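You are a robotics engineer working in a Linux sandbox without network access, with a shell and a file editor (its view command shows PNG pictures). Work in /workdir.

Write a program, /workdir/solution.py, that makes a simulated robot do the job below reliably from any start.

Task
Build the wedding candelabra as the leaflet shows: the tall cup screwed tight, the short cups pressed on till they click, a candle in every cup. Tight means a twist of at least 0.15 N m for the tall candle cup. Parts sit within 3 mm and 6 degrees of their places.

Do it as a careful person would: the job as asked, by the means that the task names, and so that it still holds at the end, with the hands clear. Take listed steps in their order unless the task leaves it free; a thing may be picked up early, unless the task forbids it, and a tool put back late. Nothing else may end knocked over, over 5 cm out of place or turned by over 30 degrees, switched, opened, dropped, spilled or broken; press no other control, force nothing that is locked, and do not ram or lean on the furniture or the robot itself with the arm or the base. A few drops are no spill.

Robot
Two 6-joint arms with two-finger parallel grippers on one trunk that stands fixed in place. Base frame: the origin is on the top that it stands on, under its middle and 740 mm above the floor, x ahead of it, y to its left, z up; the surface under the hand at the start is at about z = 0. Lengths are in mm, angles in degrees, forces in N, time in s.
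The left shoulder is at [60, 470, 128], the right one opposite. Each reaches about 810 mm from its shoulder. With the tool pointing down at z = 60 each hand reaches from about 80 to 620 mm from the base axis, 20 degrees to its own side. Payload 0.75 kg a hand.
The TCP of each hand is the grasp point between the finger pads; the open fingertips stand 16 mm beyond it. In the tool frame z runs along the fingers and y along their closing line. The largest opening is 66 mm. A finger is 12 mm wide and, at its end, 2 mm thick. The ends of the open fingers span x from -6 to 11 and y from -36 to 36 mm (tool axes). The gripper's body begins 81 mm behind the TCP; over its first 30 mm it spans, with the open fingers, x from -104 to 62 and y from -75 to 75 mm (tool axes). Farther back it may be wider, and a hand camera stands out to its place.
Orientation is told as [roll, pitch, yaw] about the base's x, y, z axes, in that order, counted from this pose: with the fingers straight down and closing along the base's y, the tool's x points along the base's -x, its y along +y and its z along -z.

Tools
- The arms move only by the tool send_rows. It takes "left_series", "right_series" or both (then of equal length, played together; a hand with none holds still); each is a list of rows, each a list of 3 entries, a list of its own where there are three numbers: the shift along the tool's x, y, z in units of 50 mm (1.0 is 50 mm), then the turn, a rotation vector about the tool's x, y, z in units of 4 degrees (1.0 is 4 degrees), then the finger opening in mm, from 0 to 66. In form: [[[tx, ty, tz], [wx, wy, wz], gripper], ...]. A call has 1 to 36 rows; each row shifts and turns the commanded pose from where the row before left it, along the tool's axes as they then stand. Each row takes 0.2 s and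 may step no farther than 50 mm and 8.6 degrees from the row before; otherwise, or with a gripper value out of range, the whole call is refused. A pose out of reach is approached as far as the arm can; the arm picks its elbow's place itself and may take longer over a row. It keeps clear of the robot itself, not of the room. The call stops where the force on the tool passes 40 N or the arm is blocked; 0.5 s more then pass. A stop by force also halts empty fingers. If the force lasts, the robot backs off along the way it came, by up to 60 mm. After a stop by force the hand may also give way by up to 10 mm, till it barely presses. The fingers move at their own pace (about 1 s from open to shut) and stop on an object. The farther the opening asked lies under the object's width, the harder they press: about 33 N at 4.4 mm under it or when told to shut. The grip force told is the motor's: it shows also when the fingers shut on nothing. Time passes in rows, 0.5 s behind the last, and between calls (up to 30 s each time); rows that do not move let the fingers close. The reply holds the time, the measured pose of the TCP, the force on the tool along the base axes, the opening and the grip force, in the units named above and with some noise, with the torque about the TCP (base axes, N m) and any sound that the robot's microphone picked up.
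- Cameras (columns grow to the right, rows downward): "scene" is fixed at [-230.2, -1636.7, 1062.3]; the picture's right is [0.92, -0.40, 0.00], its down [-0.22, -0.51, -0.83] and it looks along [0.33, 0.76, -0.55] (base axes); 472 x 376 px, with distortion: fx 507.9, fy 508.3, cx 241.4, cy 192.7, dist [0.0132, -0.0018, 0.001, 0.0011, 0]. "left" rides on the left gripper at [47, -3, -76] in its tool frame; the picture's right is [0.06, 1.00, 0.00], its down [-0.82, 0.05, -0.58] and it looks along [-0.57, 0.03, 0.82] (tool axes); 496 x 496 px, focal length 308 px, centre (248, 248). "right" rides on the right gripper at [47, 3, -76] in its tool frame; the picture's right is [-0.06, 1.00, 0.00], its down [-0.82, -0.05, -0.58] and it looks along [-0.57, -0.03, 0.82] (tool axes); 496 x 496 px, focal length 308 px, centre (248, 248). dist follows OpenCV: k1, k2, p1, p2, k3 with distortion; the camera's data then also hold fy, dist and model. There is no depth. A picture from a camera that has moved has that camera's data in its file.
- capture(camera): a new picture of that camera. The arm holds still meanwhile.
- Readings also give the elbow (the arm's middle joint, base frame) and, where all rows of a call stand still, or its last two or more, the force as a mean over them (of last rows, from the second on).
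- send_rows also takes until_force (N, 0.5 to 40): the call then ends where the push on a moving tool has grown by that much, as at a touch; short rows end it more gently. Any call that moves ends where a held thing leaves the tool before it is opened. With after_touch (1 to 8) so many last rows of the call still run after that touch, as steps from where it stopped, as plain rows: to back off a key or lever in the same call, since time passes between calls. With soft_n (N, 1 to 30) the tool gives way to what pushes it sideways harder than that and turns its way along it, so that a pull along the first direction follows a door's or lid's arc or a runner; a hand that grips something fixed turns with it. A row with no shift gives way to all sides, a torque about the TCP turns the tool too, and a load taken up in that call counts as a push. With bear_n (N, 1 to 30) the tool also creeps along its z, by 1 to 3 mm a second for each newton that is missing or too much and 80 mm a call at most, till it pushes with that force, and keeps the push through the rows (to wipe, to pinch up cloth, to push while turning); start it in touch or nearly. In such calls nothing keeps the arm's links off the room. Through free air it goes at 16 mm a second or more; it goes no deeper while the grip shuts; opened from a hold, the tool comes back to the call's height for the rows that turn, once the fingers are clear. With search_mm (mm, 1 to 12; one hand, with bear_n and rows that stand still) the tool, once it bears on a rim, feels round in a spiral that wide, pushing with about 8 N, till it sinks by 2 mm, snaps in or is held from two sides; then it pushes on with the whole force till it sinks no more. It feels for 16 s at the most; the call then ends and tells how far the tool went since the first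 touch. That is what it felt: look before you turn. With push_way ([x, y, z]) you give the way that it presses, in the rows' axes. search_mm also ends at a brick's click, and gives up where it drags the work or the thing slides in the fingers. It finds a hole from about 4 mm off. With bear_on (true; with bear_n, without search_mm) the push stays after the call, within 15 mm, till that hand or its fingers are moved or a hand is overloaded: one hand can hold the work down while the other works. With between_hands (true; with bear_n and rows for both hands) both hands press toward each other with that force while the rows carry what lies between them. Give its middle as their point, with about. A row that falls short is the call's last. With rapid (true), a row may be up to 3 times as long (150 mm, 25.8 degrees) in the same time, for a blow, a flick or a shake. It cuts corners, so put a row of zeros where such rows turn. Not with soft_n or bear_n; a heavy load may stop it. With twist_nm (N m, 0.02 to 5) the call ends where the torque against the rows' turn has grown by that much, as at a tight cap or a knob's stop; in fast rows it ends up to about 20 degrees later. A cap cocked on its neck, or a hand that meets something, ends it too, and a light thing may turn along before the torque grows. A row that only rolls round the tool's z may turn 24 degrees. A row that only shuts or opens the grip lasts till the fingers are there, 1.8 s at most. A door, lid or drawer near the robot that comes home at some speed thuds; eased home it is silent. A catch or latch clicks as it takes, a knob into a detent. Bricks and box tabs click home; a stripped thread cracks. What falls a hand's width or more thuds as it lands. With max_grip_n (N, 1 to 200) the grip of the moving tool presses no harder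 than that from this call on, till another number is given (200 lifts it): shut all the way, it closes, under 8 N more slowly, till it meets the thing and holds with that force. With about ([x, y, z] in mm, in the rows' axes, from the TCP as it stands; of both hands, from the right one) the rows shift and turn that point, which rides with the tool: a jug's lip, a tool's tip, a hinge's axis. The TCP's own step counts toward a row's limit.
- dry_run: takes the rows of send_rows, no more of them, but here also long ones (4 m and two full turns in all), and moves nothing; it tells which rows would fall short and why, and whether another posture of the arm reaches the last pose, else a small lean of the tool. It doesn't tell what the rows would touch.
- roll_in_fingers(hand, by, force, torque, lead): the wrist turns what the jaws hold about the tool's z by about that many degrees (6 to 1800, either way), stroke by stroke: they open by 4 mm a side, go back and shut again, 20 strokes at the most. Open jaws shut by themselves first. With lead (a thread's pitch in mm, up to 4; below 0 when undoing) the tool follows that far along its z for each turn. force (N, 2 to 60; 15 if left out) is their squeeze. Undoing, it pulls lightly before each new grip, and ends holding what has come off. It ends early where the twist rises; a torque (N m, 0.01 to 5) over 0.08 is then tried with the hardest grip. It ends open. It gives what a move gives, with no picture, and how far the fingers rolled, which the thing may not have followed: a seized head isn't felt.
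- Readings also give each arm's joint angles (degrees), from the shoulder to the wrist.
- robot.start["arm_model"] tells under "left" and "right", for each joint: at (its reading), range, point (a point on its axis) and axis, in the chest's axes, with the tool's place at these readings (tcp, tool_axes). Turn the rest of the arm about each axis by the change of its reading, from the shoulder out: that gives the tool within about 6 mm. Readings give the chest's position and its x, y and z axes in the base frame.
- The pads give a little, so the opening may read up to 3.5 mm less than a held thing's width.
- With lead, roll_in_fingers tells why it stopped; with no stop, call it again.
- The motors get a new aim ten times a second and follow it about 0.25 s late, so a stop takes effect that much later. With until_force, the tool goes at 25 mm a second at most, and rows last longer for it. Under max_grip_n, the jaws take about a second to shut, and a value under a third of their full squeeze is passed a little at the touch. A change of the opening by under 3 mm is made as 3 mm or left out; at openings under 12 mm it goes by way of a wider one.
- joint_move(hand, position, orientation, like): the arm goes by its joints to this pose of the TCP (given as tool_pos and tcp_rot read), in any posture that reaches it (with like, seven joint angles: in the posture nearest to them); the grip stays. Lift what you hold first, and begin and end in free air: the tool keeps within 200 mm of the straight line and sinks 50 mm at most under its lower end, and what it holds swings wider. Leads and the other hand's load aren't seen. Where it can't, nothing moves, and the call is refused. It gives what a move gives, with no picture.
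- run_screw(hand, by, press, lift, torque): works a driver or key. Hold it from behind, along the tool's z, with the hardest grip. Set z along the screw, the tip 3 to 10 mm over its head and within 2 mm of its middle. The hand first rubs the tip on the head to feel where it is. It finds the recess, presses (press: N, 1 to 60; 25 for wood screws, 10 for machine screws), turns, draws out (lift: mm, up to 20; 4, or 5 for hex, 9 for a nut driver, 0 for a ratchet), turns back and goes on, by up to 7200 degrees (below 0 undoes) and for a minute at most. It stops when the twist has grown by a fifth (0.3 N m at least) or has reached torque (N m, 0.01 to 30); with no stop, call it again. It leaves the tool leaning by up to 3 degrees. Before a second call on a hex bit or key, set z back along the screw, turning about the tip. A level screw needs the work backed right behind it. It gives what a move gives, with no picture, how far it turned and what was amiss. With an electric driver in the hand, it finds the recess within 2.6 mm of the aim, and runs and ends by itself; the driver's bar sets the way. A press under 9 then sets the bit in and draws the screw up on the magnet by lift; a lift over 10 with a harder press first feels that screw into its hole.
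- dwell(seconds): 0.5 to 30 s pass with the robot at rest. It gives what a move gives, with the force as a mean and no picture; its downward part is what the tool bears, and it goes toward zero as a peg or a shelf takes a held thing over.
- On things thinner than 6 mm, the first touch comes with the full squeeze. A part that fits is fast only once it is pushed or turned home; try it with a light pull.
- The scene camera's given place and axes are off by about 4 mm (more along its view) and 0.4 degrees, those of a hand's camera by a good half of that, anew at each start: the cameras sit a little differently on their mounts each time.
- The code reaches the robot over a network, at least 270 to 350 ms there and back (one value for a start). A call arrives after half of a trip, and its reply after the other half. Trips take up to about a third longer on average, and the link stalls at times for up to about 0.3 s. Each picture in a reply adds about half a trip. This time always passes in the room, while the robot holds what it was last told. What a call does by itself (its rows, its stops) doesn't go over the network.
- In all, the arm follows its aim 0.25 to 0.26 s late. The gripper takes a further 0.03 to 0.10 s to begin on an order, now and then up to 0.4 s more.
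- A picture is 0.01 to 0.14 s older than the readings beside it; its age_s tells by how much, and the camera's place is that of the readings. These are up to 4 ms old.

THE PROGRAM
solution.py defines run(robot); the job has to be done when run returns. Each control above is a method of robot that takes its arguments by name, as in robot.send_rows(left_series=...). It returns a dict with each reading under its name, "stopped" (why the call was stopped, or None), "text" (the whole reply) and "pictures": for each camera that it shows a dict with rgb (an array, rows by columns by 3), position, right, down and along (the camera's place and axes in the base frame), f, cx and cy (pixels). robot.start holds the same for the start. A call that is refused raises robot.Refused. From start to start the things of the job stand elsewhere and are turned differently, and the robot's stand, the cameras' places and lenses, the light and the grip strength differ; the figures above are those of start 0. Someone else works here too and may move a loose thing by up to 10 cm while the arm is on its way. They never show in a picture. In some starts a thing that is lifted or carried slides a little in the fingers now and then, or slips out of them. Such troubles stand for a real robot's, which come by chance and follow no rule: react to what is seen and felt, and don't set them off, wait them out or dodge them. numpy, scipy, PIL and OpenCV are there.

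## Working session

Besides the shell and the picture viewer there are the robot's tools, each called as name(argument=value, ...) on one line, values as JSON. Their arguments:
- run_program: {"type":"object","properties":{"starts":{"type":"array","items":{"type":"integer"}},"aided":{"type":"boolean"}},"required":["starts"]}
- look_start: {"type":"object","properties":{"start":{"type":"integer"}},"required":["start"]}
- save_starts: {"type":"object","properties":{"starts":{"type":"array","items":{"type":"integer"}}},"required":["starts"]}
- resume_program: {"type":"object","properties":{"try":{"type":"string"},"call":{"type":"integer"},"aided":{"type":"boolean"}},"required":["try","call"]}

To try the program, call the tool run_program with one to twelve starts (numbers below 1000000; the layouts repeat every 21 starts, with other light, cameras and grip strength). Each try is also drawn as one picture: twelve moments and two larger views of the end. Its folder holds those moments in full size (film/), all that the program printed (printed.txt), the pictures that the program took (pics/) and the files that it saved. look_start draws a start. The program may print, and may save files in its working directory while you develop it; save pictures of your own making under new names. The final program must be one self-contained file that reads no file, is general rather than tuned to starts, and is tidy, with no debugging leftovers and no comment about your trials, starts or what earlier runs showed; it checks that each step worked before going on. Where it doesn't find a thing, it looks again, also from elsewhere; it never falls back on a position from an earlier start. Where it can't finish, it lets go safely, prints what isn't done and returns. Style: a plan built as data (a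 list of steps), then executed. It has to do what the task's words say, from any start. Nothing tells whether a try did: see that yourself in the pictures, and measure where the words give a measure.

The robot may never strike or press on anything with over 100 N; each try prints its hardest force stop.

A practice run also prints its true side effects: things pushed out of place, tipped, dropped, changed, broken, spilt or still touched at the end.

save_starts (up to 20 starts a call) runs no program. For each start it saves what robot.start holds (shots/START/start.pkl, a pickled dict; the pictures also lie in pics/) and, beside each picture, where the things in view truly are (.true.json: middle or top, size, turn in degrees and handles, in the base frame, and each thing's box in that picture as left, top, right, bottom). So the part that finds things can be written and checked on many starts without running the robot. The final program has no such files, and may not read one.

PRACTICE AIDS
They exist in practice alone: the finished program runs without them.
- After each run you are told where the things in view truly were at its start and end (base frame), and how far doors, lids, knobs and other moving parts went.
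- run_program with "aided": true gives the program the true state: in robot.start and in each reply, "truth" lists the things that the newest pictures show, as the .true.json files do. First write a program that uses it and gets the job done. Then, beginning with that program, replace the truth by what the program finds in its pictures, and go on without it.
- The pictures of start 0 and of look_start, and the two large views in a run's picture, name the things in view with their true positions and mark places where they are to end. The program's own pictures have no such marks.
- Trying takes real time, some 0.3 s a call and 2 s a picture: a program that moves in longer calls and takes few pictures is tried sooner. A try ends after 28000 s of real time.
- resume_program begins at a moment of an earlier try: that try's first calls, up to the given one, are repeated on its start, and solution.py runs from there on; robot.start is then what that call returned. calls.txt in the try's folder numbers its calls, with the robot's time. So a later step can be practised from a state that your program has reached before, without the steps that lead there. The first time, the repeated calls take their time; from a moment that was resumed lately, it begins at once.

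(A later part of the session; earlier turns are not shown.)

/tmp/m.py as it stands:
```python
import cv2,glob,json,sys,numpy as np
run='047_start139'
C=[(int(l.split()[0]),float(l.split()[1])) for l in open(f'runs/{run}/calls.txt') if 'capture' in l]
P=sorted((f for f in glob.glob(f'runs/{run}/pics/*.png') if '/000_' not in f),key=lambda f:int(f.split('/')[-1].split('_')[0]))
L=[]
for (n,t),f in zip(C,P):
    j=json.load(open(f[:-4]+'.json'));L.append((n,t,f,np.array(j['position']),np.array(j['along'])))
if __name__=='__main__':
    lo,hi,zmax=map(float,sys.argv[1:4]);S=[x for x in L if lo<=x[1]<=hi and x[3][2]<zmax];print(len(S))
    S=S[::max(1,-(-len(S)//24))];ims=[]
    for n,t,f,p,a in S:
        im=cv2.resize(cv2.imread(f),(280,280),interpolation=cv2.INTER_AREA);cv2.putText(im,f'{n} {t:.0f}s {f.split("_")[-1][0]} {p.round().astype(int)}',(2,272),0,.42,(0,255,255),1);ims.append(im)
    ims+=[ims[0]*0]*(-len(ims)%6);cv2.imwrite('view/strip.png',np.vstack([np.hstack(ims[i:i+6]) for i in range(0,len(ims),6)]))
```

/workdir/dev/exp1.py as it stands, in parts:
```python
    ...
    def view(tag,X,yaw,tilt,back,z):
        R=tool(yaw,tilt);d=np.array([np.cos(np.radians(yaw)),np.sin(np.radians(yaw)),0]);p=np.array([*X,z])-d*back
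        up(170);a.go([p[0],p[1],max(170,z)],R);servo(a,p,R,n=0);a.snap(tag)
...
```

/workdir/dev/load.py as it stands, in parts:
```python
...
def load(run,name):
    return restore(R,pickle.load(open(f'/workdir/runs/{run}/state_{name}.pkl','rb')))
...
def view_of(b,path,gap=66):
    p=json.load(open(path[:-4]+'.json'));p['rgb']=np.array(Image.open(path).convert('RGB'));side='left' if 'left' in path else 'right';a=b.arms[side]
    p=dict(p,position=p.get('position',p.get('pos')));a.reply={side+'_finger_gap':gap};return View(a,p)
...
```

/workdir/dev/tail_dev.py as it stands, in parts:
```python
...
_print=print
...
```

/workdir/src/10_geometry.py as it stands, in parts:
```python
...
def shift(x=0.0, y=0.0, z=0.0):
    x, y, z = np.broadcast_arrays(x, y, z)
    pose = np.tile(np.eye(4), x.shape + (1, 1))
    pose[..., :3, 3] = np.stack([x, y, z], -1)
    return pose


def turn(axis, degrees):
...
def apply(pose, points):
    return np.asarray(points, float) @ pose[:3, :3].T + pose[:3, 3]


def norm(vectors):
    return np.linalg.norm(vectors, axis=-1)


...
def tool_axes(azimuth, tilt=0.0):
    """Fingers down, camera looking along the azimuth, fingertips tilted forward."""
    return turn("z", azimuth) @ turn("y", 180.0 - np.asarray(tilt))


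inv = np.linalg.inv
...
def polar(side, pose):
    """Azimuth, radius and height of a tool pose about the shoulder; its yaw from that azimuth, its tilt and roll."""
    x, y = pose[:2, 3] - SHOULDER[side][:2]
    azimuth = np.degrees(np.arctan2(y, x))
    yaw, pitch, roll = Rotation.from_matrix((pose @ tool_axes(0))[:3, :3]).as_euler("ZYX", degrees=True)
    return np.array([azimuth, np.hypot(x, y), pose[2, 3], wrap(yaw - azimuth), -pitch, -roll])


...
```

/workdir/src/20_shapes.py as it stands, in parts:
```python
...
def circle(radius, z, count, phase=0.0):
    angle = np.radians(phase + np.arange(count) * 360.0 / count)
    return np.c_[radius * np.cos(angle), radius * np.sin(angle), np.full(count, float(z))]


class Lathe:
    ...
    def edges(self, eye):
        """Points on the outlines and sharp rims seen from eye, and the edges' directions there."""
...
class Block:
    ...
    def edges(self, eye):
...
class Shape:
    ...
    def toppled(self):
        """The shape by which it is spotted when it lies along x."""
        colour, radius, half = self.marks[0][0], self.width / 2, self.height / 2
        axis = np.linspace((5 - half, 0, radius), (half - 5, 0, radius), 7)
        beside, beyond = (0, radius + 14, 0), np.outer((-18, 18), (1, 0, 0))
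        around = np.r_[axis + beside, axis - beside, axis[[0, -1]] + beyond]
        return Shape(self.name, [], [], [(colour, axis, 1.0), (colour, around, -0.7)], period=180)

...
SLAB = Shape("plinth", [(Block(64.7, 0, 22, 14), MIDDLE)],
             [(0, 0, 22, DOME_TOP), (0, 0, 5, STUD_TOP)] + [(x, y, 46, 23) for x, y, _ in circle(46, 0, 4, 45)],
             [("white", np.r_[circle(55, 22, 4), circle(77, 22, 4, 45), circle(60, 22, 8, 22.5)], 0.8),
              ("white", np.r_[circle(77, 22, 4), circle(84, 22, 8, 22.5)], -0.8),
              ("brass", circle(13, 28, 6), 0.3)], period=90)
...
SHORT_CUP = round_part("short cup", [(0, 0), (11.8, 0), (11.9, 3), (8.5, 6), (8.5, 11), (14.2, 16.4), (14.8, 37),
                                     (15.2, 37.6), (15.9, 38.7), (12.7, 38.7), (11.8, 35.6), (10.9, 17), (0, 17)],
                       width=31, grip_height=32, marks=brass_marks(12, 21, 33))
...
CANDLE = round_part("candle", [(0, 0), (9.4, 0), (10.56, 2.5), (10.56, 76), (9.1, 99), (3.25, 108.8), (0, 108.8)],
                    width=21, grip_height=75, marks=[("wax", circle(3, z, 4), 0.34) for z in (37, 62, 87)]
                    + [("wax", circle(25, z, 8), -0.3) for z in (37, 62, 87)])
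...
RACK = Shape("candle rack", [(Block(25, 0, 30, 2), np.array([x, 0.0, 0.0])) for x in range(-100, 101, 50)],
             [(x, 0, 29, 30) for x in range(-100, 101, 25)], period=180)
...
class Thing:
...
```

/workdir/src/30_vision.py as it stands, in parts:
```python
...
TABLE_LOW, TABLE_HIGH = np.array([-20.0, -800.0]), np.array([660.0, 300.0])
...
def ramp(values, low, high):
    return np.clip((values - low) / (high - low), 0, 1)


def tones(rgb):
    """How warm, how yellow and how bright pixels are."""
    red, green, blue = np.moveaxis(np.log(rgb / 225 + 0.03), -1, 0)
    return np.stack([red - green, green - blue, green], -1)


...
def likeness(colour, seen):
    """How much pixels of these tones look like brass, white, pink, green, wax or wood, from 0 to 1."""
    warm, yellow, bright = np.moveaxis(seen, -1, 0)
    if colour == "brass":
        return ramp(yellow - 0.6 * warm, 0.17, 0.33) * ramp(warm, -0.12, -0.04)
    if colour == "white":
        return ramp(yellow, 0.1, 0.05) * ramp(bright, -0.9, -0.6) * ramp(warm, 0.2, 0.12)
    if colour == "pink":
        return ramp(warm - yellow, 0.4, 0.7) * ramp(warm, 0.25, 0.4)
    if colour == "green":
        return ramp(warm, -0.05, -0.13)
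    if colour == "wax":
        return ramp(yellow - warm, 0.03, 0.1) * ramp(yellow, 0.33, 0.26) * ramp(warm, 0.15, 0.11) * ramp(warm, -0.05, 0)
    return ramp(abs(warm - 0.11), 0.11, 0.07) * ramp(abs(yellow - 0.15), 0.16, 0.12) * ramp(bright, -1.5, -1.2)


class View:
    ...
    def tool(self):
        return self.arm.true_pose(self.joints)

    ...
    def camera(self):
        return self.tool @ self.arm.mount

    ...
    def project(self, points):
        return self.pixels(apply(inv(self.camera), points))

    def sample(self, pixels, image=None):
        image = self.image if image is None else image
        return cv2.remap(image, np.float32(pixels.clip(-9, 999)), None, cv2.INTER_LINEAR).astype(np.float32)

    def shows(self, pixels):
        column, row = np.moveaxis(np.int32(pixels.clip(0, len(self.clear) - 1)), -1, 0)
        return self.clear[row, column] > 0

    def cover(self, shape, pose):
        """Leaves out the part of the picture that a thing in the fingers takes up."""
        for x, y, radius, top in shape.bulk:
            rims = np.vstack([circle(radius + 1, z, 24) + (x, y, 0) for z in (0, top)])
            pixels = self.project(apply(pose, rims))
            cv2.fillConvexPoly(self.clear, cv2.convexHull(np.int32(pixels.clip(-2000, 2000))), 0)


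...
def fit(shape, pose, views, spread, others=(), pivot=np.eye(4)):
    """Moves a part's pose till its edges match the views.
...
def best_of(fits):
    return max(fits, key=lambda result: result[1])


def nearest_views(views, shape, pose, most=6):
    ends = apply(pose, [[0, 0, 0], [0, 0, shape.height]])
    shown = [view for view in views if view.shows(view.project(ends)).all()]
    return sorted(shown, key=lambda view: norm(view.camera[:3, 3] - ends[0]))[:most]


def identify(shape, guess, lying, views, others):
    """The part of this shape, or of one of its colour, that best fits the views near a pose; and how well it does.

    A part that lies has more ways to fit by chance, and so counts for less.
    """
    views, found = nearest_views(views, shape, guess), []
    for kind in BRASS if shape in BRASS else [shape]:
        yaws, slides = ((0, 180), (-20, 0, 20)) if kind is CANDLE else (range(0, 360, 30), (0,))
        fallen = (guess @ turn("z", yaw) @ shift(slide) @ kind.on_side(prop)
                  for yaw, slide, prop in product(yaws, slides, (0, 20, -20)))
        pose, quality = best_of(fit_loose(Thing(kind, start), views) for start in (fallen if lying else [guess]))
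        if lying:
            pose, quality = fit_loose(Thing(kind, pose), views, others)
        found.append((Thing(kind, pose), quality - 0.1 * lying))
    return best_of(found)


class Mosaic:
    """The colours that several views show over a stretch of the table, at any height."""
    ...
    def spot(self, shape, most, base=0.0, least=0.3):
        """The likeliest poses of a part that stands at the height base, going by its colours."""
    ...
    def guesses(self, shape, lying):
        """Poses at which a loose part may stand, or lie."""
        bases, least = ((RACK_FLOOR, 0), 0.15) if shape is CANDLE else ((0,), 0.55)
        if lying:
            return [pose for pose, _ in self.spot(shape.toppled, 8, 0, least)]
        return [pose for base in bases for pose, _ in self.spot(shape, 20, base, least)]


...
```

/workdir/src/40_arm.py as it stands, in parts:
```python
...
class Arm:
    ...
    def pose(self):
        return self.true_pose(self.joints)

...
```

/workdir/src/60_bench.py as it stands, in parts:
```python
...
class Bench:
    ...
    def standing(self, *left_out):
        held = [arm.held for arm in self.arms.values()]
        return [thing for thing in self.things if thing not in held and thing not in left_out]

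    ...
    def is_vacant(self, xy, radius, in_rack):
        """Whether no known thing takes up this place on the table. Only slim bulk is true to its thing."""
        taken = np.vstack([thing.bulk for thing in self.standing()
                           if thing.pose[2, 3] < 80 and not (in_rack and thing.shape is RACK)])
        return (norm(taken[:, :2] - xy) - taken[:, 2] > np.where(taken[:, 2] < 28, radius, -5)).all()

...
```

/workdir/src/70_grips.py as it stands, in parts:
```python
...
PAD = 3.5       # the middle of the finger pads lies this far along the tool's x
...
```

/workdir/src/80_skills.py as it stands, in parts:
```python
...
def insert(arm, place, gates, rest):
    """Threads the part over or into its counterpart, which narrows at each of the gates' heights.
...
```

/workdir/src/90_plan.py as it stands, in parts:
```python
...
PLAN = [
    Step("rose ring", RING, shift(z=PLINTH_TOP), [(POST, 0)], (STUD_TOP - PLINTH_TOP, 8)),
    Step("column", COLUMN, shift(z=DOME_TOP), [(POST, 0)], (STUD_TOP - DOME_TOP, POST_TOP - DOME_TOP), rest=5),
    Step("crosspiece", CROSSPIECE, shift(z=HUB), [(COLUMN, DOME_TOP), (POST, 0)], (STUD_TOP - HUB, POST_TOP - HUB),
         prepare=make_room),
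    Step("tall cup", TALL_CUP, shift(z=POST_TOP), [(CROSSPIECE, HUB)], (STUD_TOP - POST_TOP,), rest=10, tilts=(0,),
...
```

View /workdir/view/strip.png

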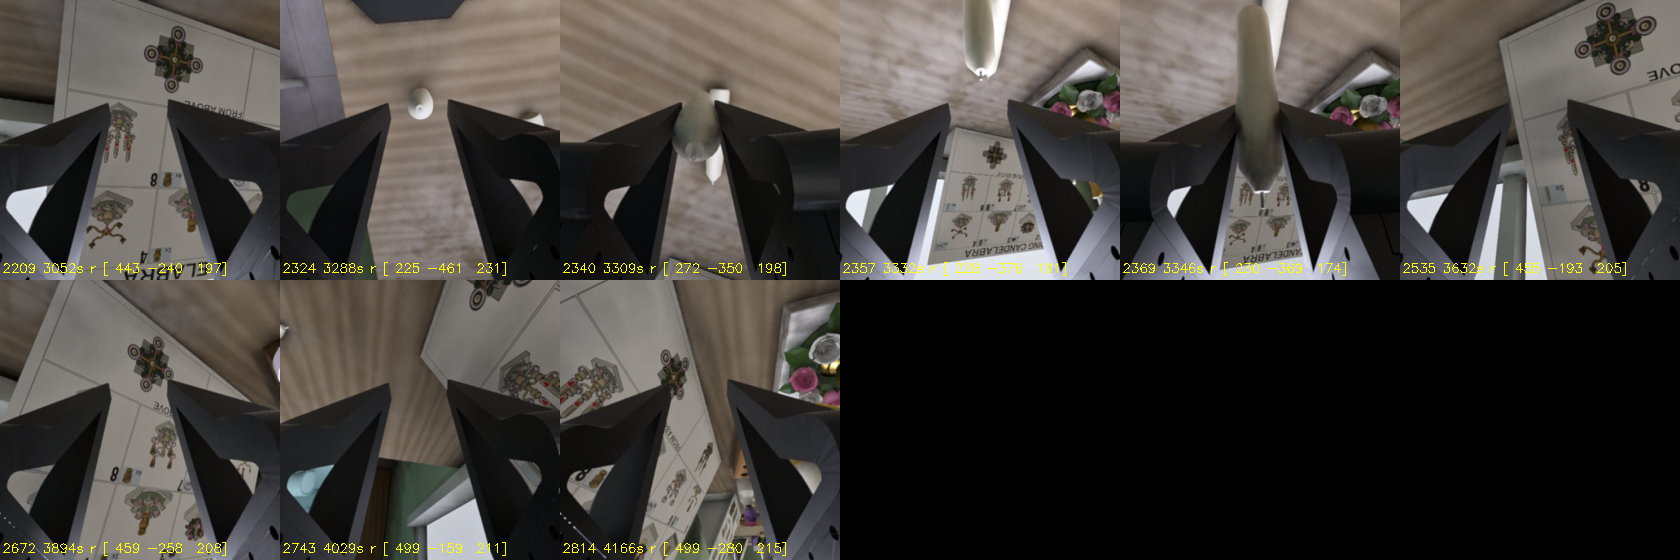

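```bash
cd /workdir && cat > dev/l139b.py <<'E'
import sys
sys.path.insert(0,'/workdir/dev');sys.path.insert(0,'/tmp'); from cast3 import *
from load import _print
from m import L
np.set_printoptions(precision=2)
run='047_start139'
b=load('044_start105','survey')
for k,(e,c) in pickle.load(open('/tmp/e139.pkl','rb')).items(): b.arms[k].errors=e;b.arms[k].cast=c;b.arms[k].camera_bias=np.eye(4)
_print('cast',b.arms['right'].cast,b.arms['left'].cast)
b.plinth=Thing(SLAB,shift(360,-132),True);b.things=[b.plinth]+[Thing(s.shape,b.plinth.pose@s.seat,True) for s in PLAN[:-1]]+[Thing(RACK,shift(467,93)@turn('z',81))]
groups=[];last=0
for n,t,f,p,a in L:
    if n>2135:
        if n-last>2 and 0: pass
        groups.append((n,f))
_print(' '.join(f'{n}{f.split("_")[-1][0]}' for n,f in groups if n<2320 or n>2420)[:1500])
def test(lo,hi,low=TABLE_LOW,high=TABLE_HIGH):
    V=[view_of(b,f,30) for n,f in groups if lo<=n<=hi];m=Mosaic(V,np.array(low),np.array(high));_print('views',lo,hi,len(V))
    X=[v.sample(v.project(np.array([[[326,-306,15.]]])))[0,0] for v in V if v.shows(v.project(np.array([[326,-306,15.]])))[0]]
    _print(' rgb',np.int32(X[:6]).tolist(),'tones',np.median(tones(np.array(X))-b.arms['right'].cast,0),'like',likeness('wax',tones(np.array(X))-b.arms['right'].cast))
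    _print(' lying spots',[(p[:2,3].round().tolist(),round(q,2)) for p,q in m.spot(CANDLE.toppled,8,0,.05)])
    for lying in(False,True):
        for g in m.guesses(CANDLE,lying):
            if b.is_vacant(g[:2,3],0,g[2,3]>0):
                t,q=identify(CANDLE,g,lying,V,b.standing())
                if q>.4: _print('  ',lying,t.xy,t.pose[2,3].round(),'q%.2f'%q,len(nearest_views(V,CANDLE,g)))
if __name__=='__main__':
    test(2146,2156,(130,-490),(510,-110));test(2157,2206)
E
time python3 dev/l139b.py
```

```text
cast [-0.02 -0.04  0.00] [-0.01 -0.00  0.00]
2139r 2141r 2143r 2145r 2147r 2149r 2151r 2153r 2155r 2157r 2159r 2161r 2163r 2165r 2167r 2169r 2171r 2173r 2175r 2177r 2179r 2181r 2183r 2185r 2187r 2189l 2191l 2193l 2195l 2197l 2199l 2201l 2203l 2205l 2209r 2213r 2215r 2217r 2219r 2221r 2223r 2225r 2227r 2230r 2232r 2234r 2236r 2238r 2240r 2242r 2244r 2246r 2248r 2250r 2252r 2254r 2256r 2258r 2260r 2262r 2264l 2266l 2268l 2270l 2272l 2274l 2276l 2278l 2280l 2283r 2285r 2287r 2289r 2291r 2293r 2295r 2297r 2299r 2301r 2303r 2305r 2307r 2309r 2311r 2313r 2315r 2317r 2319r 2422r 2424r 2426r 2428r 2430r 2432r 2434r 2436r 2438l 2440l 2442l 2444l 2446l 2448l 2450l 2452l 2454l 2457r 2459r 2461r 2463r 2465r 2469r 2471r 2473r 2475r 2477r 2479r 2481r 2483r 2485r 2487r 2489r 2491r 2493r 2495r 2497r 2499r 2501r 2503r 2505r 2507r 2509r 2511r 2513r 2515l 2517l 2519l 2521l 2523l 2525l 2527l 2529l 2531l 2535r 2539r 2541r 2543r 2545r 2547r 2549r 2551r 2554r 2556r 2558r 2560r 2562r 2564r 2566r 2568r 2570r 2572r 2574r 2576r 2578r 2580r 2582r 2584r 2586l 2588l 2590l 2592l 2594l 2596l 2598l 2600l 2602l 2607r 2609r 2611r 2613r 2615r 2617r 2620r 2622r 2624r 2626r 2628r 2630r 2632r 2634r 2636r 2638r 2640r 2642r 2644r 2646r 2648r 2650r 2652l 2654l 2656l 2658l 2660l 2662l 2664l 2666l 2668l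 2672r 2676r 2678r 2680r 2682r 2684r 2686r 2688r 2691r 2693r 2695r 2697r 2699r 2701r 2703r 2705r 2707r 2709r 2711r 2713r 2715r 2717r 2719r 2721r 2723l 2725l 2727l 2729l 2731l 2733l 2735l 2737l 2739l 2743r 2747r 2749r 2751r 2753r 2755r 2757r 2759r 2762r 2764r 2766r 
views 2146 2156 5
 rgb [[235, 231, 228], [255, 255, 254], [234, 231, 228], [233, 231, 228]] tones [0.03 0.05 0.06] like [0.00 0.00 0.00 0.00]
 lying spots [([334.0, -151.0], 0.19), ([334.0, -112.0], 0.19), ([352.0, -157.0], 0.18), ([292.0, -145.0], 0.17), ([433.0, -127.0], 0.16), ([427.0, -166.0], 0.15), ([424.0, -184.0], 0.15), ([382.0, -142.0], 0.15)]
views 2157 2206 25
 rgb [[247, 245, 243], [149, 111, 50], [66, 39, 9], [241, 237, 227]] tones [ 0.16  0.42 -0.28] like [0.00 0.00 0.00 0.24]
 lying spots [([34.0, -578.0], 0.71), ([487.0, 286.0], 0.3), ([613.0, 172.0], 0.29), ([628.0, 163.0], 0.29), ([505.0, 286.0], 0.29), ([427.0, 289.0], 0.28), ([586.0, 187.0], 0.28), ([526.0, 10.0], 0.27)]
   False [ 241.82 -463.45] 8.0 q0.74 4
   False [ 515.51 -222.60] 8.0 q0.70 2
   False [ 643.36 -178.24] 8.0 q0.44 2
   False [477.65 -88.83] 8.0 q0.56 1
   False [ 425.98 -137.38] 8.0 q0.61 1
   False [ 623.29 -153.01] 8.0 q0.48 2
   False [ 241.65 -463.81] -0.0 q0.89 4
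   False [ 441.69 -124.47] 0.0 q0.47 1
   False [ 636.01 -167.66] -0.0 q0.48 2
   False [ 550.84 -153.80] -0.0 q0.45 2
   False [539.35  52.23] -0.0 q0.45 4
   False [ 520.46 -228.45] 0.0 q0.67 2
   False [472.51 -95.81] -0.0 q0.54 1
   True [647.11 159.11] 10.0 q0.43 1
real	0m8.818s
user	0m8.815s
sys	0m0.200s
```

```bash
cd /workdir && python3 - <<'E'
import sys
sys.path.insert(0,'/workdir/dev'); from sub import *
sub('30','''    """How much pixels of these tones look like brass, white, pink, green, wax or wood, from 0 to 1."""''','''    """How much pixels of these tones look like brass, white, pink, green, wax, lit wax or wood, from 0 to 1."""''')
sub('30','''    return ramp(abs(warm - 0.11), 0.11, 0.07)''','''    if colour == "lit wax":
        return np.maximum(likeness("wax", seen), ramp(bright, -0.15, 0) * ramp(warm, 0.1, 0.06))
    return ramp(abs(warm - 0.11), 0.11, 0.07)''')
sub('20','''        colour, radius, half = self.marks[0][0], self.width / 2, self.height / 2
''','''        colour, radius, half = "lit wax" if self is CANDLE else "brass", self.width / 2, self.height / 2
''')
sub('30','''    A part that lies has more ways to fit by chance, and so counts for less.
    """
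    views, found = nearest_views(views, shape, guess), []
''','''    A part that lies has more ways to fit by chance, and so counts for less; so does a candle seen from one side only.
    """
    views, found = nearest_views(views, shape, guess), []
    one_sided = shape is CANDLE and all(norm(view.camera[:3, 3] - views[0].camera[:3, 3]) < 70 for view in views)
''')
sub('30','quality - 0.1 * lying))','quality - 0.1 * lying - 0.2 * one_sided))')
E
cat >> dev/l139b.py <<'E'
    test(2219,2228,(130,-490),(510,-110));test(2229,2281);test(2476,2532)
E
sed -i 's/^_print(. .\.join.*$//' dev/l139b.py; time python3 dev/l139b.py | cut -c1-260
```

```text
cast [-0.02 -0.04  0.00] [-0.01 -0.00  0.00]
views 2146 2156 5
 rgb [[235, 231, 228], [255, 255, 254], [234, 231, 228], [233, 231, 228]] tones [0.03 0.05 0.06] like [0.00 0.00 0.00 0.00]
 lying spots [([322.0, -304.0], 0.93), ([340.0, -148.0], 0.38), ([382.0, -112.0], 0.34), ([412.0, -130.0], 0.31), ([301.0, -178.0], 0.28), ([424.0, -181.0], 0.26), ([292.0, -145.0], 0.25), ([388.0, -169.0], 0.25)]
   True [ 322.36 -305.54] 8.0 q0.90 4
views 2157 2206 25
 rgb [[247, 245, 243], [149, 111, 50], [66, 39, 9], [241, 237, 227]] tones [ 0.16  0.42 -0.28] like [0.00 0.00 0.00 0.24]
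 lying spots [([34.0, -578.0], 0.71), ([322.0, -305.0], 0.63), ([487.0, 286.0], 0.3), ([532.0, -149.0], 0.3), ([613.0, 172.0], 0.29), ([628.0, 163.0], 0.29), ([568.0, -179.0], 0.29), ([610.0, 136.0], 0.29)]
   False [ 241.82 -463.45] 8.0 q0.74 4
   False [ 515.51 -222.60] 8.0 q0.50 2
   False [ 425.98 -137.38] 8.0 q0.41 1
   False [ 241.65 -463.81] -0.0 q0.89 4
   False [ 550.84 -153.80] -0.0 q0.45 2
   False [539.35  52.23] -0.0 q0.45 4
   False [ 520.46 -228.45] 0.0 q0.47 2
   True [ 321.41 -304.74] 11.0 q0.45 1
   True [ 563.37 -177.74] 3.0 q0.43 1
views 2219 2228 5Traceback (most recent call last):
  File "/workdir/dev/l139b.py", line 29, in <module>
    test(2219,2228,(130,-490),(510,-110));test(2229,2281);test(2476,2532)
    ~~~~^^^^^^^^^^^^^^^^^^^^^^^^^^^^^^^^^
  File "/workdir/dev/l139b.py", line 20, in test
    _print(' rgb',np.int32(X[:6]).tolist(),'tones',np.median(tones(np.array(X))-b.arms['right'].cast,0),'like',likeness('wax',tones(np.array(X))-b.arms['right'].cast))
                                                             ~~~~~^^^^^^^^^^^^^
  File "sol", line 375, in tones
ValueError: not enough values to unpack (expected 3, got 0)

real	0m8.621s
user	0m8.541s
sys	0m0.254s
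```

```bash
cd /workdir && cat > dev/l139c.py <<'E'
import sys
sys.path.insert(0,'/workdir/dev');sys.path.insert(0,'/tmp'); from cast3 import *
from load import _print
from m import L
np.set_printoptions(precision=1)
b=load('044_start105','survey')
for k,(e,c) in pickle.load(open('/tmp/e139.pkl','rb')).items(): b.arms[k].errors=e;b.arms[k].cast=c;b.arms[k].camera_bias=np.eye(4)
a=b.arms['right'];ims=[]
S=[(n,f) for n,t,f,p,_ in L if 'right' in f and (1230<n<1510 or 1545<n<2126 or 2365<n<2420)];_print([n for n,_ in S])
for n,f in S:
    v=view_of(b,f,19.5);res=[]
    for tilt in(15,22,30,38,45,52,60):
        for h in(65,75,85):
            g=shift(z=h)@tool_axes(0,tilt)@shift(-PAD);p=v.tool@inv(g)
            res.append(fit(CANDLE,p,[v],(1.5,.6,1.5,1.2,1.5,.5),pivot=inv(p)@v.tool))
    p,q=best_of(res);g=inv(p)@v.tool;t=polar('right',v.tool)
    v.cover(CANDLE,p);c,cq=fit(SHORT_CUP,shift(359.5,-216.5,116),[v],(3.5,3.5,.6,0,0,0))
    h=inv(v.tool)@p
    _print(n,'q%.2f'%q,'foot',p[:3,3],'axis',np.degrees(p[:2,2]),'in tool',h[:3,3],'tool tilt/roll',t[3:],'cup',c[:3,3],'%.2f'%cq)
    im=v.image[...,::-1].copy()
    for sh,P,col in((CANDLE,p,(0,255,0)),(SHORT_CUP,c,(0,0,255))):
        for u in v.project(apply(P,sh.edges(apply(inv(P),v.camera[:3,3]))[0])): cv2.circle(im,(int(u[0]+.5),int(u[1]+.5)),1,col,-1)
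    im=im[:380,108:388].copy();cv2.putText(im,str(n),(2,372),0,.6,(0,255,255),2);ims.append(im)
ims=ims[-18:] if len(ims)<=18 else ims[2:10:1]+ims[-10:];ims+=[ims[0]*0]*(-len(ims)%6);cv2.imwrite('view/strip.png',np.vstack([np.hstack(ims[i:i+6]) for i in range(0,len(ims),6)]))
E
time python3 dev/l139c.py
```

```text
[1234, 1236, 1238, 1240, 1506, 1556, 1558, 1560, 1562, 1866, 1868, 1870, 1872, 2111, 2369, 2371, 2373, 2375, 2398, 2402, 2404, 2406, 2408, 2410, 2412, 2414, 2416, 2418]
1234 q0.94 foot [148.6 -56.0  47.7] axis [1.1 0.8] in tool [42.2 -0.1 64.4] tool tilt/roll [ 1.7 29.8 -1.0] cup [ 359.5 -216.5  116.0] 0.00
1236 q0.90 foot [ 295.8 -206.3  176.6] axis [ 0.5 -0.8] in tool [42.4  0.2 64.0] tool tilt/roll [-9.3 30.1 -0.8] cup [ 354.9 -216.3  115.8] 0.92
1238 q0.94 foot [ 351.8 -276.5  176.6] axis [ 0.3 -0.7] in tool [42.3  0.1 64.0] tool tilt/roll [ 5.3 30.0 -0.7] cup [ 354.7 -216.5  116.0] 0.93
1240 q0.92 foot [ 355.5 -215.6  178.8] axis [ 0.3 -0.6] in tool [42.4  0.1 64.1] tool tilt/roll [-1.7 30.3 -0.7] cup [ 359.5 -216.5  116.0] 0.00
1506 q0.77 foot [ 259.7 -275.8   35.3] axis [5.5 4.6] in tool [47.4  0.5 60.3] tool tilt/roll [ 5.0 29.6 -0.6] cup [ 355.6 -212.4  115.8] 0.73
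1556 q0.69 foot [ 262.9 -270.2   49.4] axis [-2.8  1.1] in tool [39.9 -4.2 65.9] tool tilt/roll [-5.3 29.8 -0.9] cup [ 354.2 -217.2  114.8] 0.79
1558 q0.89 foot [ 296.7 -201.1  177.7] axis [ 0.4 -0.6] in tool [40.1 -4.2 65.1] tool tilt/roll [-12.8  28.8  -5.0] cup [ 354.7 -216.5  116.0] 0.91
1560 q0.92 foot [ 348.5 -276.1  177.4] axis [ 0.4 -0.5] in tool [40.0 -4.2 65.1] tool tilt/roll [ 1.6 28.6 -4.9] cup [ 354.9 -216.7  116.0] 0.93
1562 q0.91 foot [ 355.1 -214.9  177.0] axis [ 0.8 -0.2] in tool [40.2 -4.1 65.2] tool tilt/roll [-5.2 28.6 -4.8] cup [ 355.0 -216.2  116.0] 0.77
1866 q0.84 foot [ 335.8 -213.9  160.9] axis [14.5  4.5] in tool [53.9  0.9 55.9] tool tilt/roll [-5.7 29.3 -5.6] cup [ 355.0 -216.2  116.0] 0.87
1868 q0.90 foot [ 277.2 -227.8  180.5] axis [ 0.7 -0.3] in tool [52.6  0.9 58.0] tool tilt/roll [-3.2 39.9 -0.0] cup [ 354.8 -216.4  115.9] 0.94
1870 q0.93 foot [ 338.3 -295.5  179.8] axis [4.1 2.5] in tool [53.5  1.1 54.7] tool tilt/roll [12.6 39.5  0.1] cup [ 354.6 -216.8  116.0] 0.97
1872 q0.83 foot [ 354.7 -216.7  179.2] axis [3.1 2.3] in tool [53.7  0.9 56.0] tool tilt/roll [ 4.1 39.5  0.2] cup [ 359.5 -216.5  116.0] 0.00
2111 q0.67 foot [ 266.3 -305.1   35.4] axis [18.6  7.3] in tool [69.7  1.1 39.8] tool tilt/roll [-13.0  40.3  -0.1] cup [ 359.5 -216.5  116.0] 0.00
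2369 q0.70 foot [ 291.9 -338.8   51.1] axis [4.1 2.8] in tool [45.3 -1.4 63.0] tool tilt/roll [ 0.0 30.2 -0.7] cup [ 359.5 -216.5  116.0] 0.00
2371 q0.92 foot [ 293.8 -206.9  179.1] axis [ 0.6 -0.1] in tool [45.1 -1.4 62.6] tool tilt/roll [-9.0 29.9 -1.9] cup [ 354.9 -216.4  116.0] 0.92
2373 q0.90 foot [ 351.7 -277.6  178.7] axis [ 0.8 -0.3] in tool [45.0 -1.4 62.6] tool tilt/roll [ 5.9 29.7 -2.2] cup [ 354.9 -216.6  115.9] 0.90
2375 q0.84 foot [ 354.4 -216.6  178.8] axis [1.4 0.4] in tool [45.2 -1.4 62.8] tool tilt/roll [-1.4 29.5 -1.9] cup [ 359.5 -216.5  116.0] 0.00
2398 q0.45 foot [ 332.7 -229.3  197.5] axis [17.0 12.0] in tool [73.3 -1.7 51.7] tool tilt/roll [-2.3 31.7 -3.7] cup [ 359.5 -216.5  116.0] 0.00
2402 q0.48 foot [ 265.3 -180.2  191.3] axis [3.1 1.1] in tool [36.7 -1.0 77.8] tool tilt/roll [-25.5  19.6  -0.7] cup [ 355.0 -216.2  116.0] 0.77
2404 q0.45 foot [ 272.4 -230.0  179.5] axis [-14.0 -14.3] in tool [24.2 -3.5 81.2] tool tilt/roll [-0.6 35.0 -0.9] cup [ 354.9 -216.3  116.0] 0.75
2406 q0.17 foot [  56.3 -679.9  215.6] axis [  4.1 -33.9] in tool [20.9 -0.4 61.2] tool tilt/roll [  4.6 -20.4   0.8] cup [ 359.5 -216.5  116.0] 0.00
2408 q0.26 foot [  97.2 -661.2  226.6] axis [  3.8 -44.7] in tool [38.6  0.7 56.4] tool tilt/roll [ -4.8 -20.5   0.8] cup [ 359.5 -216.5  116.0] 0.00
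2410 q0.14 foot [ 203.4 -594.9  218.3] axis [ 36.0 -24.7] in tool [40.2 -0.1 65.9] tool tilt/roll [  4.6 -20.2   0.3] cup [ 359.5 -216.5  116.0] 0.00
2412 q0.13 foot [ 226.5 -563.4  218.6] axis [ 36.0 -24.1] in tool [39.0 -1.3 65.8] tool tilt/roll [ -4.7 -20.2  -0.0] cup [ 359.5 -216.5  116.0] 0.00
2414 q0.09 foot [ 241.6 -440.7  257.6] axis [54.5 14.3] in tool [58.8  0.3 32.1] tool tilt/roll [  4.7 -20.1  -0.5] cup [ 359.5 -216.5  116.0] 0.00
2416 q0.09 foot [ 222.6 -403.7  256.4] axis [54.5 14.6] in tool [67.1 -0.2 36.0] tool tilt/roll [ -4.9 -20.4  -0.5] cup [ 359.5 -216.5  116.0] 0.00
2418 q0.21 foot [ 170.6 -319.6  247.7] axis [26.6 47.7] in tool [55.1 -1.4 40.1] tool tilt/roll [  4.8 -20.3  -0.9] cup [ 359.5 -216.5  116.0] 0.00
real	0m8.821s
user	0m8.792s
sys	0m0.191s
```

View /workdir/view/strip.png

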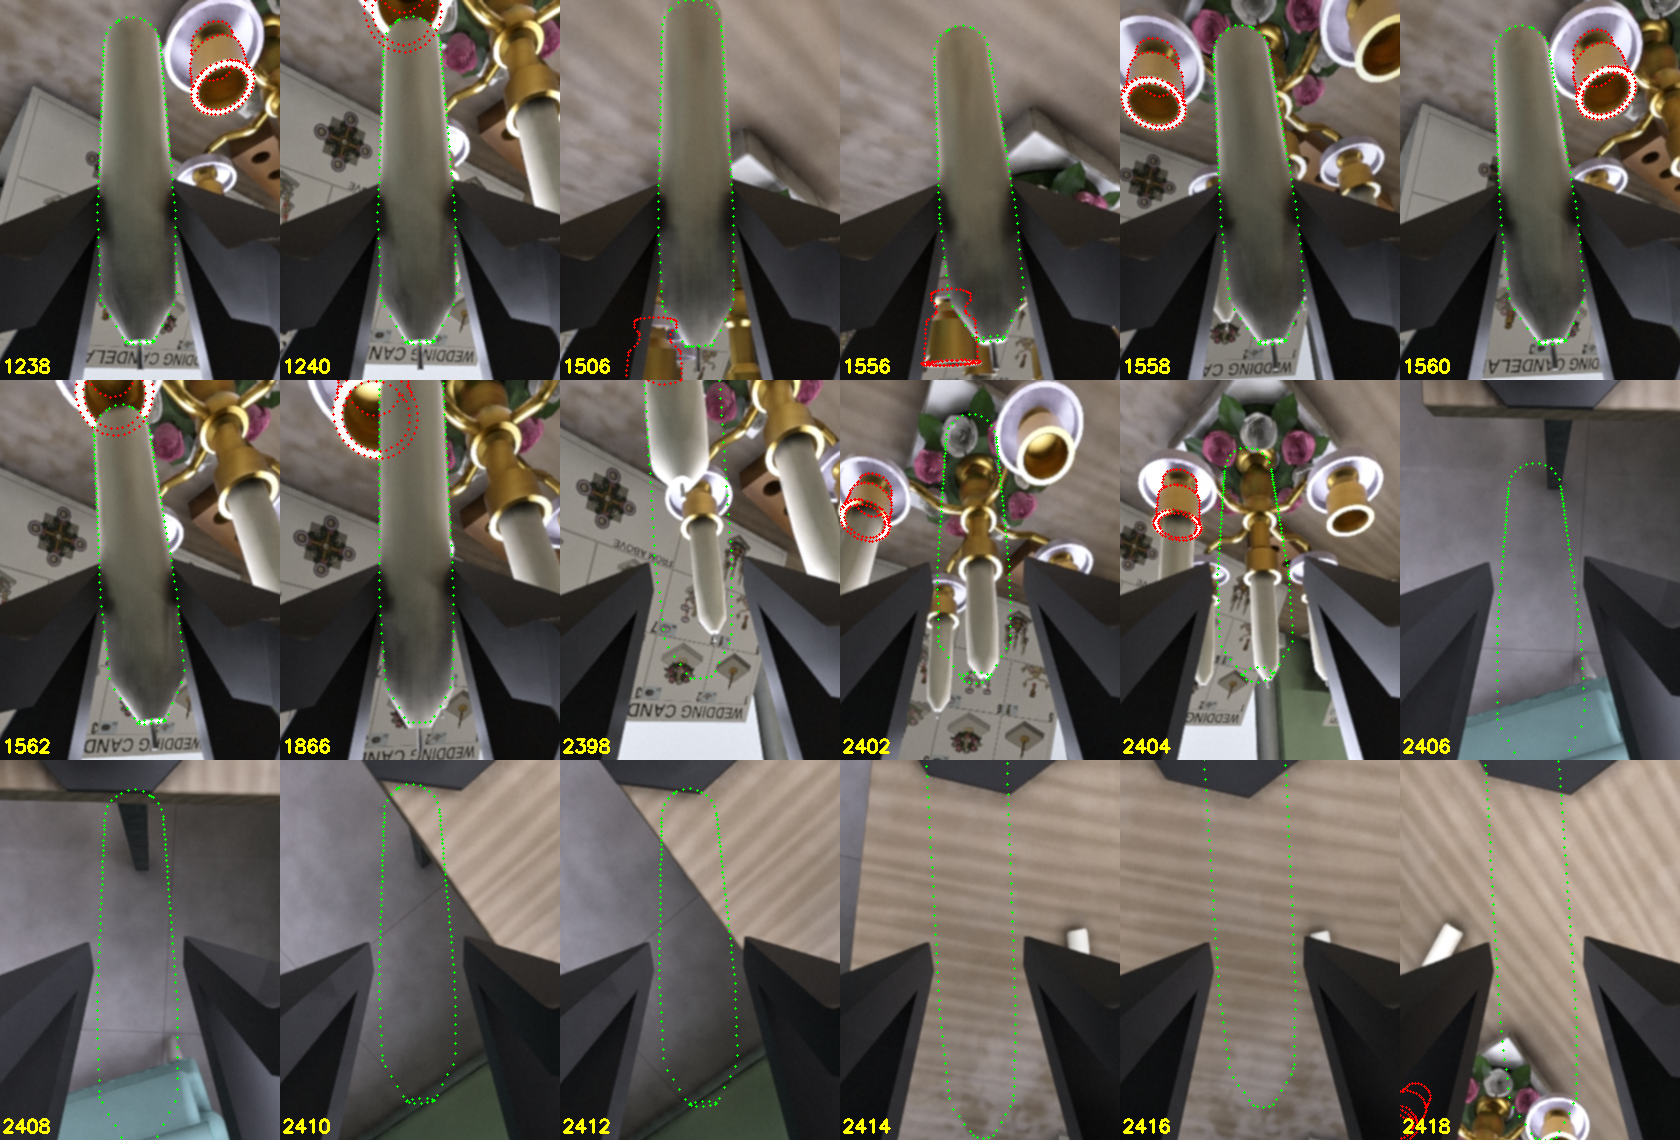

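```bash
cd /workdir && awk '$1>=1240 && $1<=1340 {printf "%.1f ", $2-p} {p=$2}' runs/047_start139/calls.txt; echo; echo; awk '$1>=2375 && $1<=2398 {printf "%.1f ", $2-p} {p=$2}' runs/047_start139/calls.txt; echo; sed -n '/    # ---- moving it/,/^# -----.*calibration/p' src/40*
```

```text
0.3 1.5 1.0 1.1 1.0 1.0 1.0 1.0 1.0 1.0 1.0 1.0 1.0 1.1 1.1 1.0 1.0 1.0 1.4 1.0 1.0 1.0 1.0 1.2 1.1 1.0 1.0 1.0 1.0 1.0 1.0 1.0 1.0 1.4 1.0 1.1 1.0 1.0 1.1 0.9 1.1 1.0 1.0 0.9 1.3 0.9 1.0 1.1 1.0 1.4 0.9 1.1 1.0 1.0 1.0 1.0 1.0 1.0 1.0 0.9 1.0 1.1 1.0 1.0 1.1 1.0 1.4 1.0 1.0 1.0 1.1 1.0 1.1 1.0 1.0 1.0 1.0 1.0 1.0 1.0 1.0 1.3 1.4 1.0 1.2 1.0 1.1 1.0 1.0 1.0 1.0 1.0 1.0 1.0 1.0 1.0 1.0 1.0 1.4 1.0 1.0 

0.3 1.6 1.0 1.0 1.1 1.0 1.0 1.0 1.0 1.0 1.0 1.0 1.0 1.0 1.0 0.9 1.0 1.0 1.0 1.2 1.0 1.2 3.7 0.3 
    # ---- moving it

    def call(self, control, **arguments):
        try:
            self.reply = getattr(self.robot, control)(**arguments)
        except self.robot.Refused as refusal:
            self.command = self.reading
            raise Trouble(f"the robot refuses: {refusal}") from refusal
        self.clicked |= any(sound in self.reply["text"] for sound in ("snap", "click"))
        return self.reply["text"]

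    def anchor(self):
        """Makes the commanded pose known again, and such that the arm stays where it is."""
        self.goal, self.aim, self.heading, self.lag = self.pose, self.joints, np.zeros(6), np.zeros(6)
        self.command = forward(self.side, self.aim + SAG * weight_on(self.aim))
        angles = Rotation.from_matrix((self.command @ tool_axes(0))[:3, :3]).as_euler("xyz", degrees=True)
        self.call("joint_move", hand=self.side, position=self.command[:3, 3].tolist(), orientation=angles.tolist(),
                  like=self.reply[self.side + "_joint angles"])

    def send(self, commands, **options):
        """Plays commanded poses, in as many rows as they need."""
        rows = []
        for command in commands:
            step = untwist(inv(self.command) @ command)
            for left in range(int(max(norm(step[:3]) / 48, norm(step[3:]) / 8.4)) + 1, 0, -1):
                rows.append(np.round(untwist(inv(self.command) @ command) / left / ROW_GRAIN) * ROW_GRAIN)
                self.command = self.command @ twist(rows[-1])
        rows = [[(row[:3] / 50).tolist(), (row[3:] / 4).tolist(), self.opening] for row in rows]
        for first in range(0, len(rows), 36):
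            text = self.call("send_rows", **{self.side + "_series": rows[first:first + 36]}, **options)
            short = self.reply["stopped"] or ("out of reach" if "out of reach" in text else None)
            if short:
                self.anchor()
                if "twist_nm" in options and "torque grew" in short:
                    return
                raise Trouble(f"the {self.side} arm stopped short: {short}")

    def drive(self, aims, push=0.0, **options):
        """Takes the joints through the aims, leading each by its sag and, the way it turns, by its friction."""
        commands = []
        for aim in aims:
            turning = abs(aim - self.aim) > 0.0008
            self.heading = np.where(turning, np.sign(aim - self.aim), self.heading)
            self.aim = np.where(turning, aim, self.aim)
            commands.append(aim + SAG * weight_on(aim, push) + FRICTION * self.heading + self.lag)
        self.send(forward(self.side, np.array(commands)), **options)

    def follow(self, poses):
        self.goal = poses[-1]
        self.drive(self.joints_for(np.array(poses)))

    def learn(self, gain=0.5, joints=(LIFT, ELBOW, WRIST)):
        """Adds a share of the joints' present miss to their lead."""
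        self.lag = (self.lag + gain * (self.aim - self.joints) * np.isin(range(6), joints)).clip(-0.03, 0.03)

    def slope(self, joint, point):
        """How a point that rides with the tool moves for a radian of one joint."""
        return (apply(self.true_pose(self.joints + 1e-4 * np.eye(6)[joint]), point) - apply(self.pose, point)) / 1e-4

    def turn_only(self, turns, kept=()):
        """Turns some joints, {joint: radians}, from where they are. The others rest; the kept ones keep their aims."""
        self.aim, self.heading = np.where(np.isin(range(6), kept), self.aim, self.joints), np.zeros(6)
        self.drive([self.aim + [turns.get(joint, 0.0) for joint in range(6)]])

    def roll_to(self, degrees, **options):
        """Turns the last joint alone."""
        aims = np.tile(self.aim, (int(abs(degrees - np.degrees(self.aim[ROLL])) / 8.2) + 1, 1))
        aims[:, ROLL] = np.linspace(self.aim[ROLL], np.radians(degrees), len(aims) + 1)[1:]
        self.goal = self.true_pose(aims[-1])
        self.drive(aims, **options)

    def align(self, point, target, tolerance, tries=8):
        """Brings a point that rides with the tool over a target, by the waist and the wrist alone."""
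        for attempt in range(tries):
            slopes = np.array([self.slope(joint, point)[:2] for joint in (WAIST, WRIST)])
            turns = np.linalg.solve(slopes.T, target - apply(self.pose, point)[:2])
            turns = {joint: np.clip(angle, -0.03, 0.03) for joint, angle, slope in zip((WAIST, WRIST), turns, slopes)
                     if abs(angle) * norm(slope) > tolerance}
            if not turns:
                return
            self.turn_only(turns, (LIFT, ELBOW) if attempt else ())
            self.learn(0.5, list(turns))

    def set_fingers(self, opening, force=None):
        self.opening = float(np.clip(opening, 0, OPEN))
        self.send([self.command], **({"max_grip_n": force} if force else {}))
```

save_starts(starts=[139])

```text
shots/139: start.pkl, pics/000_scene.true.json, pics/000_right.true.json, pics/000_left.true.json
```

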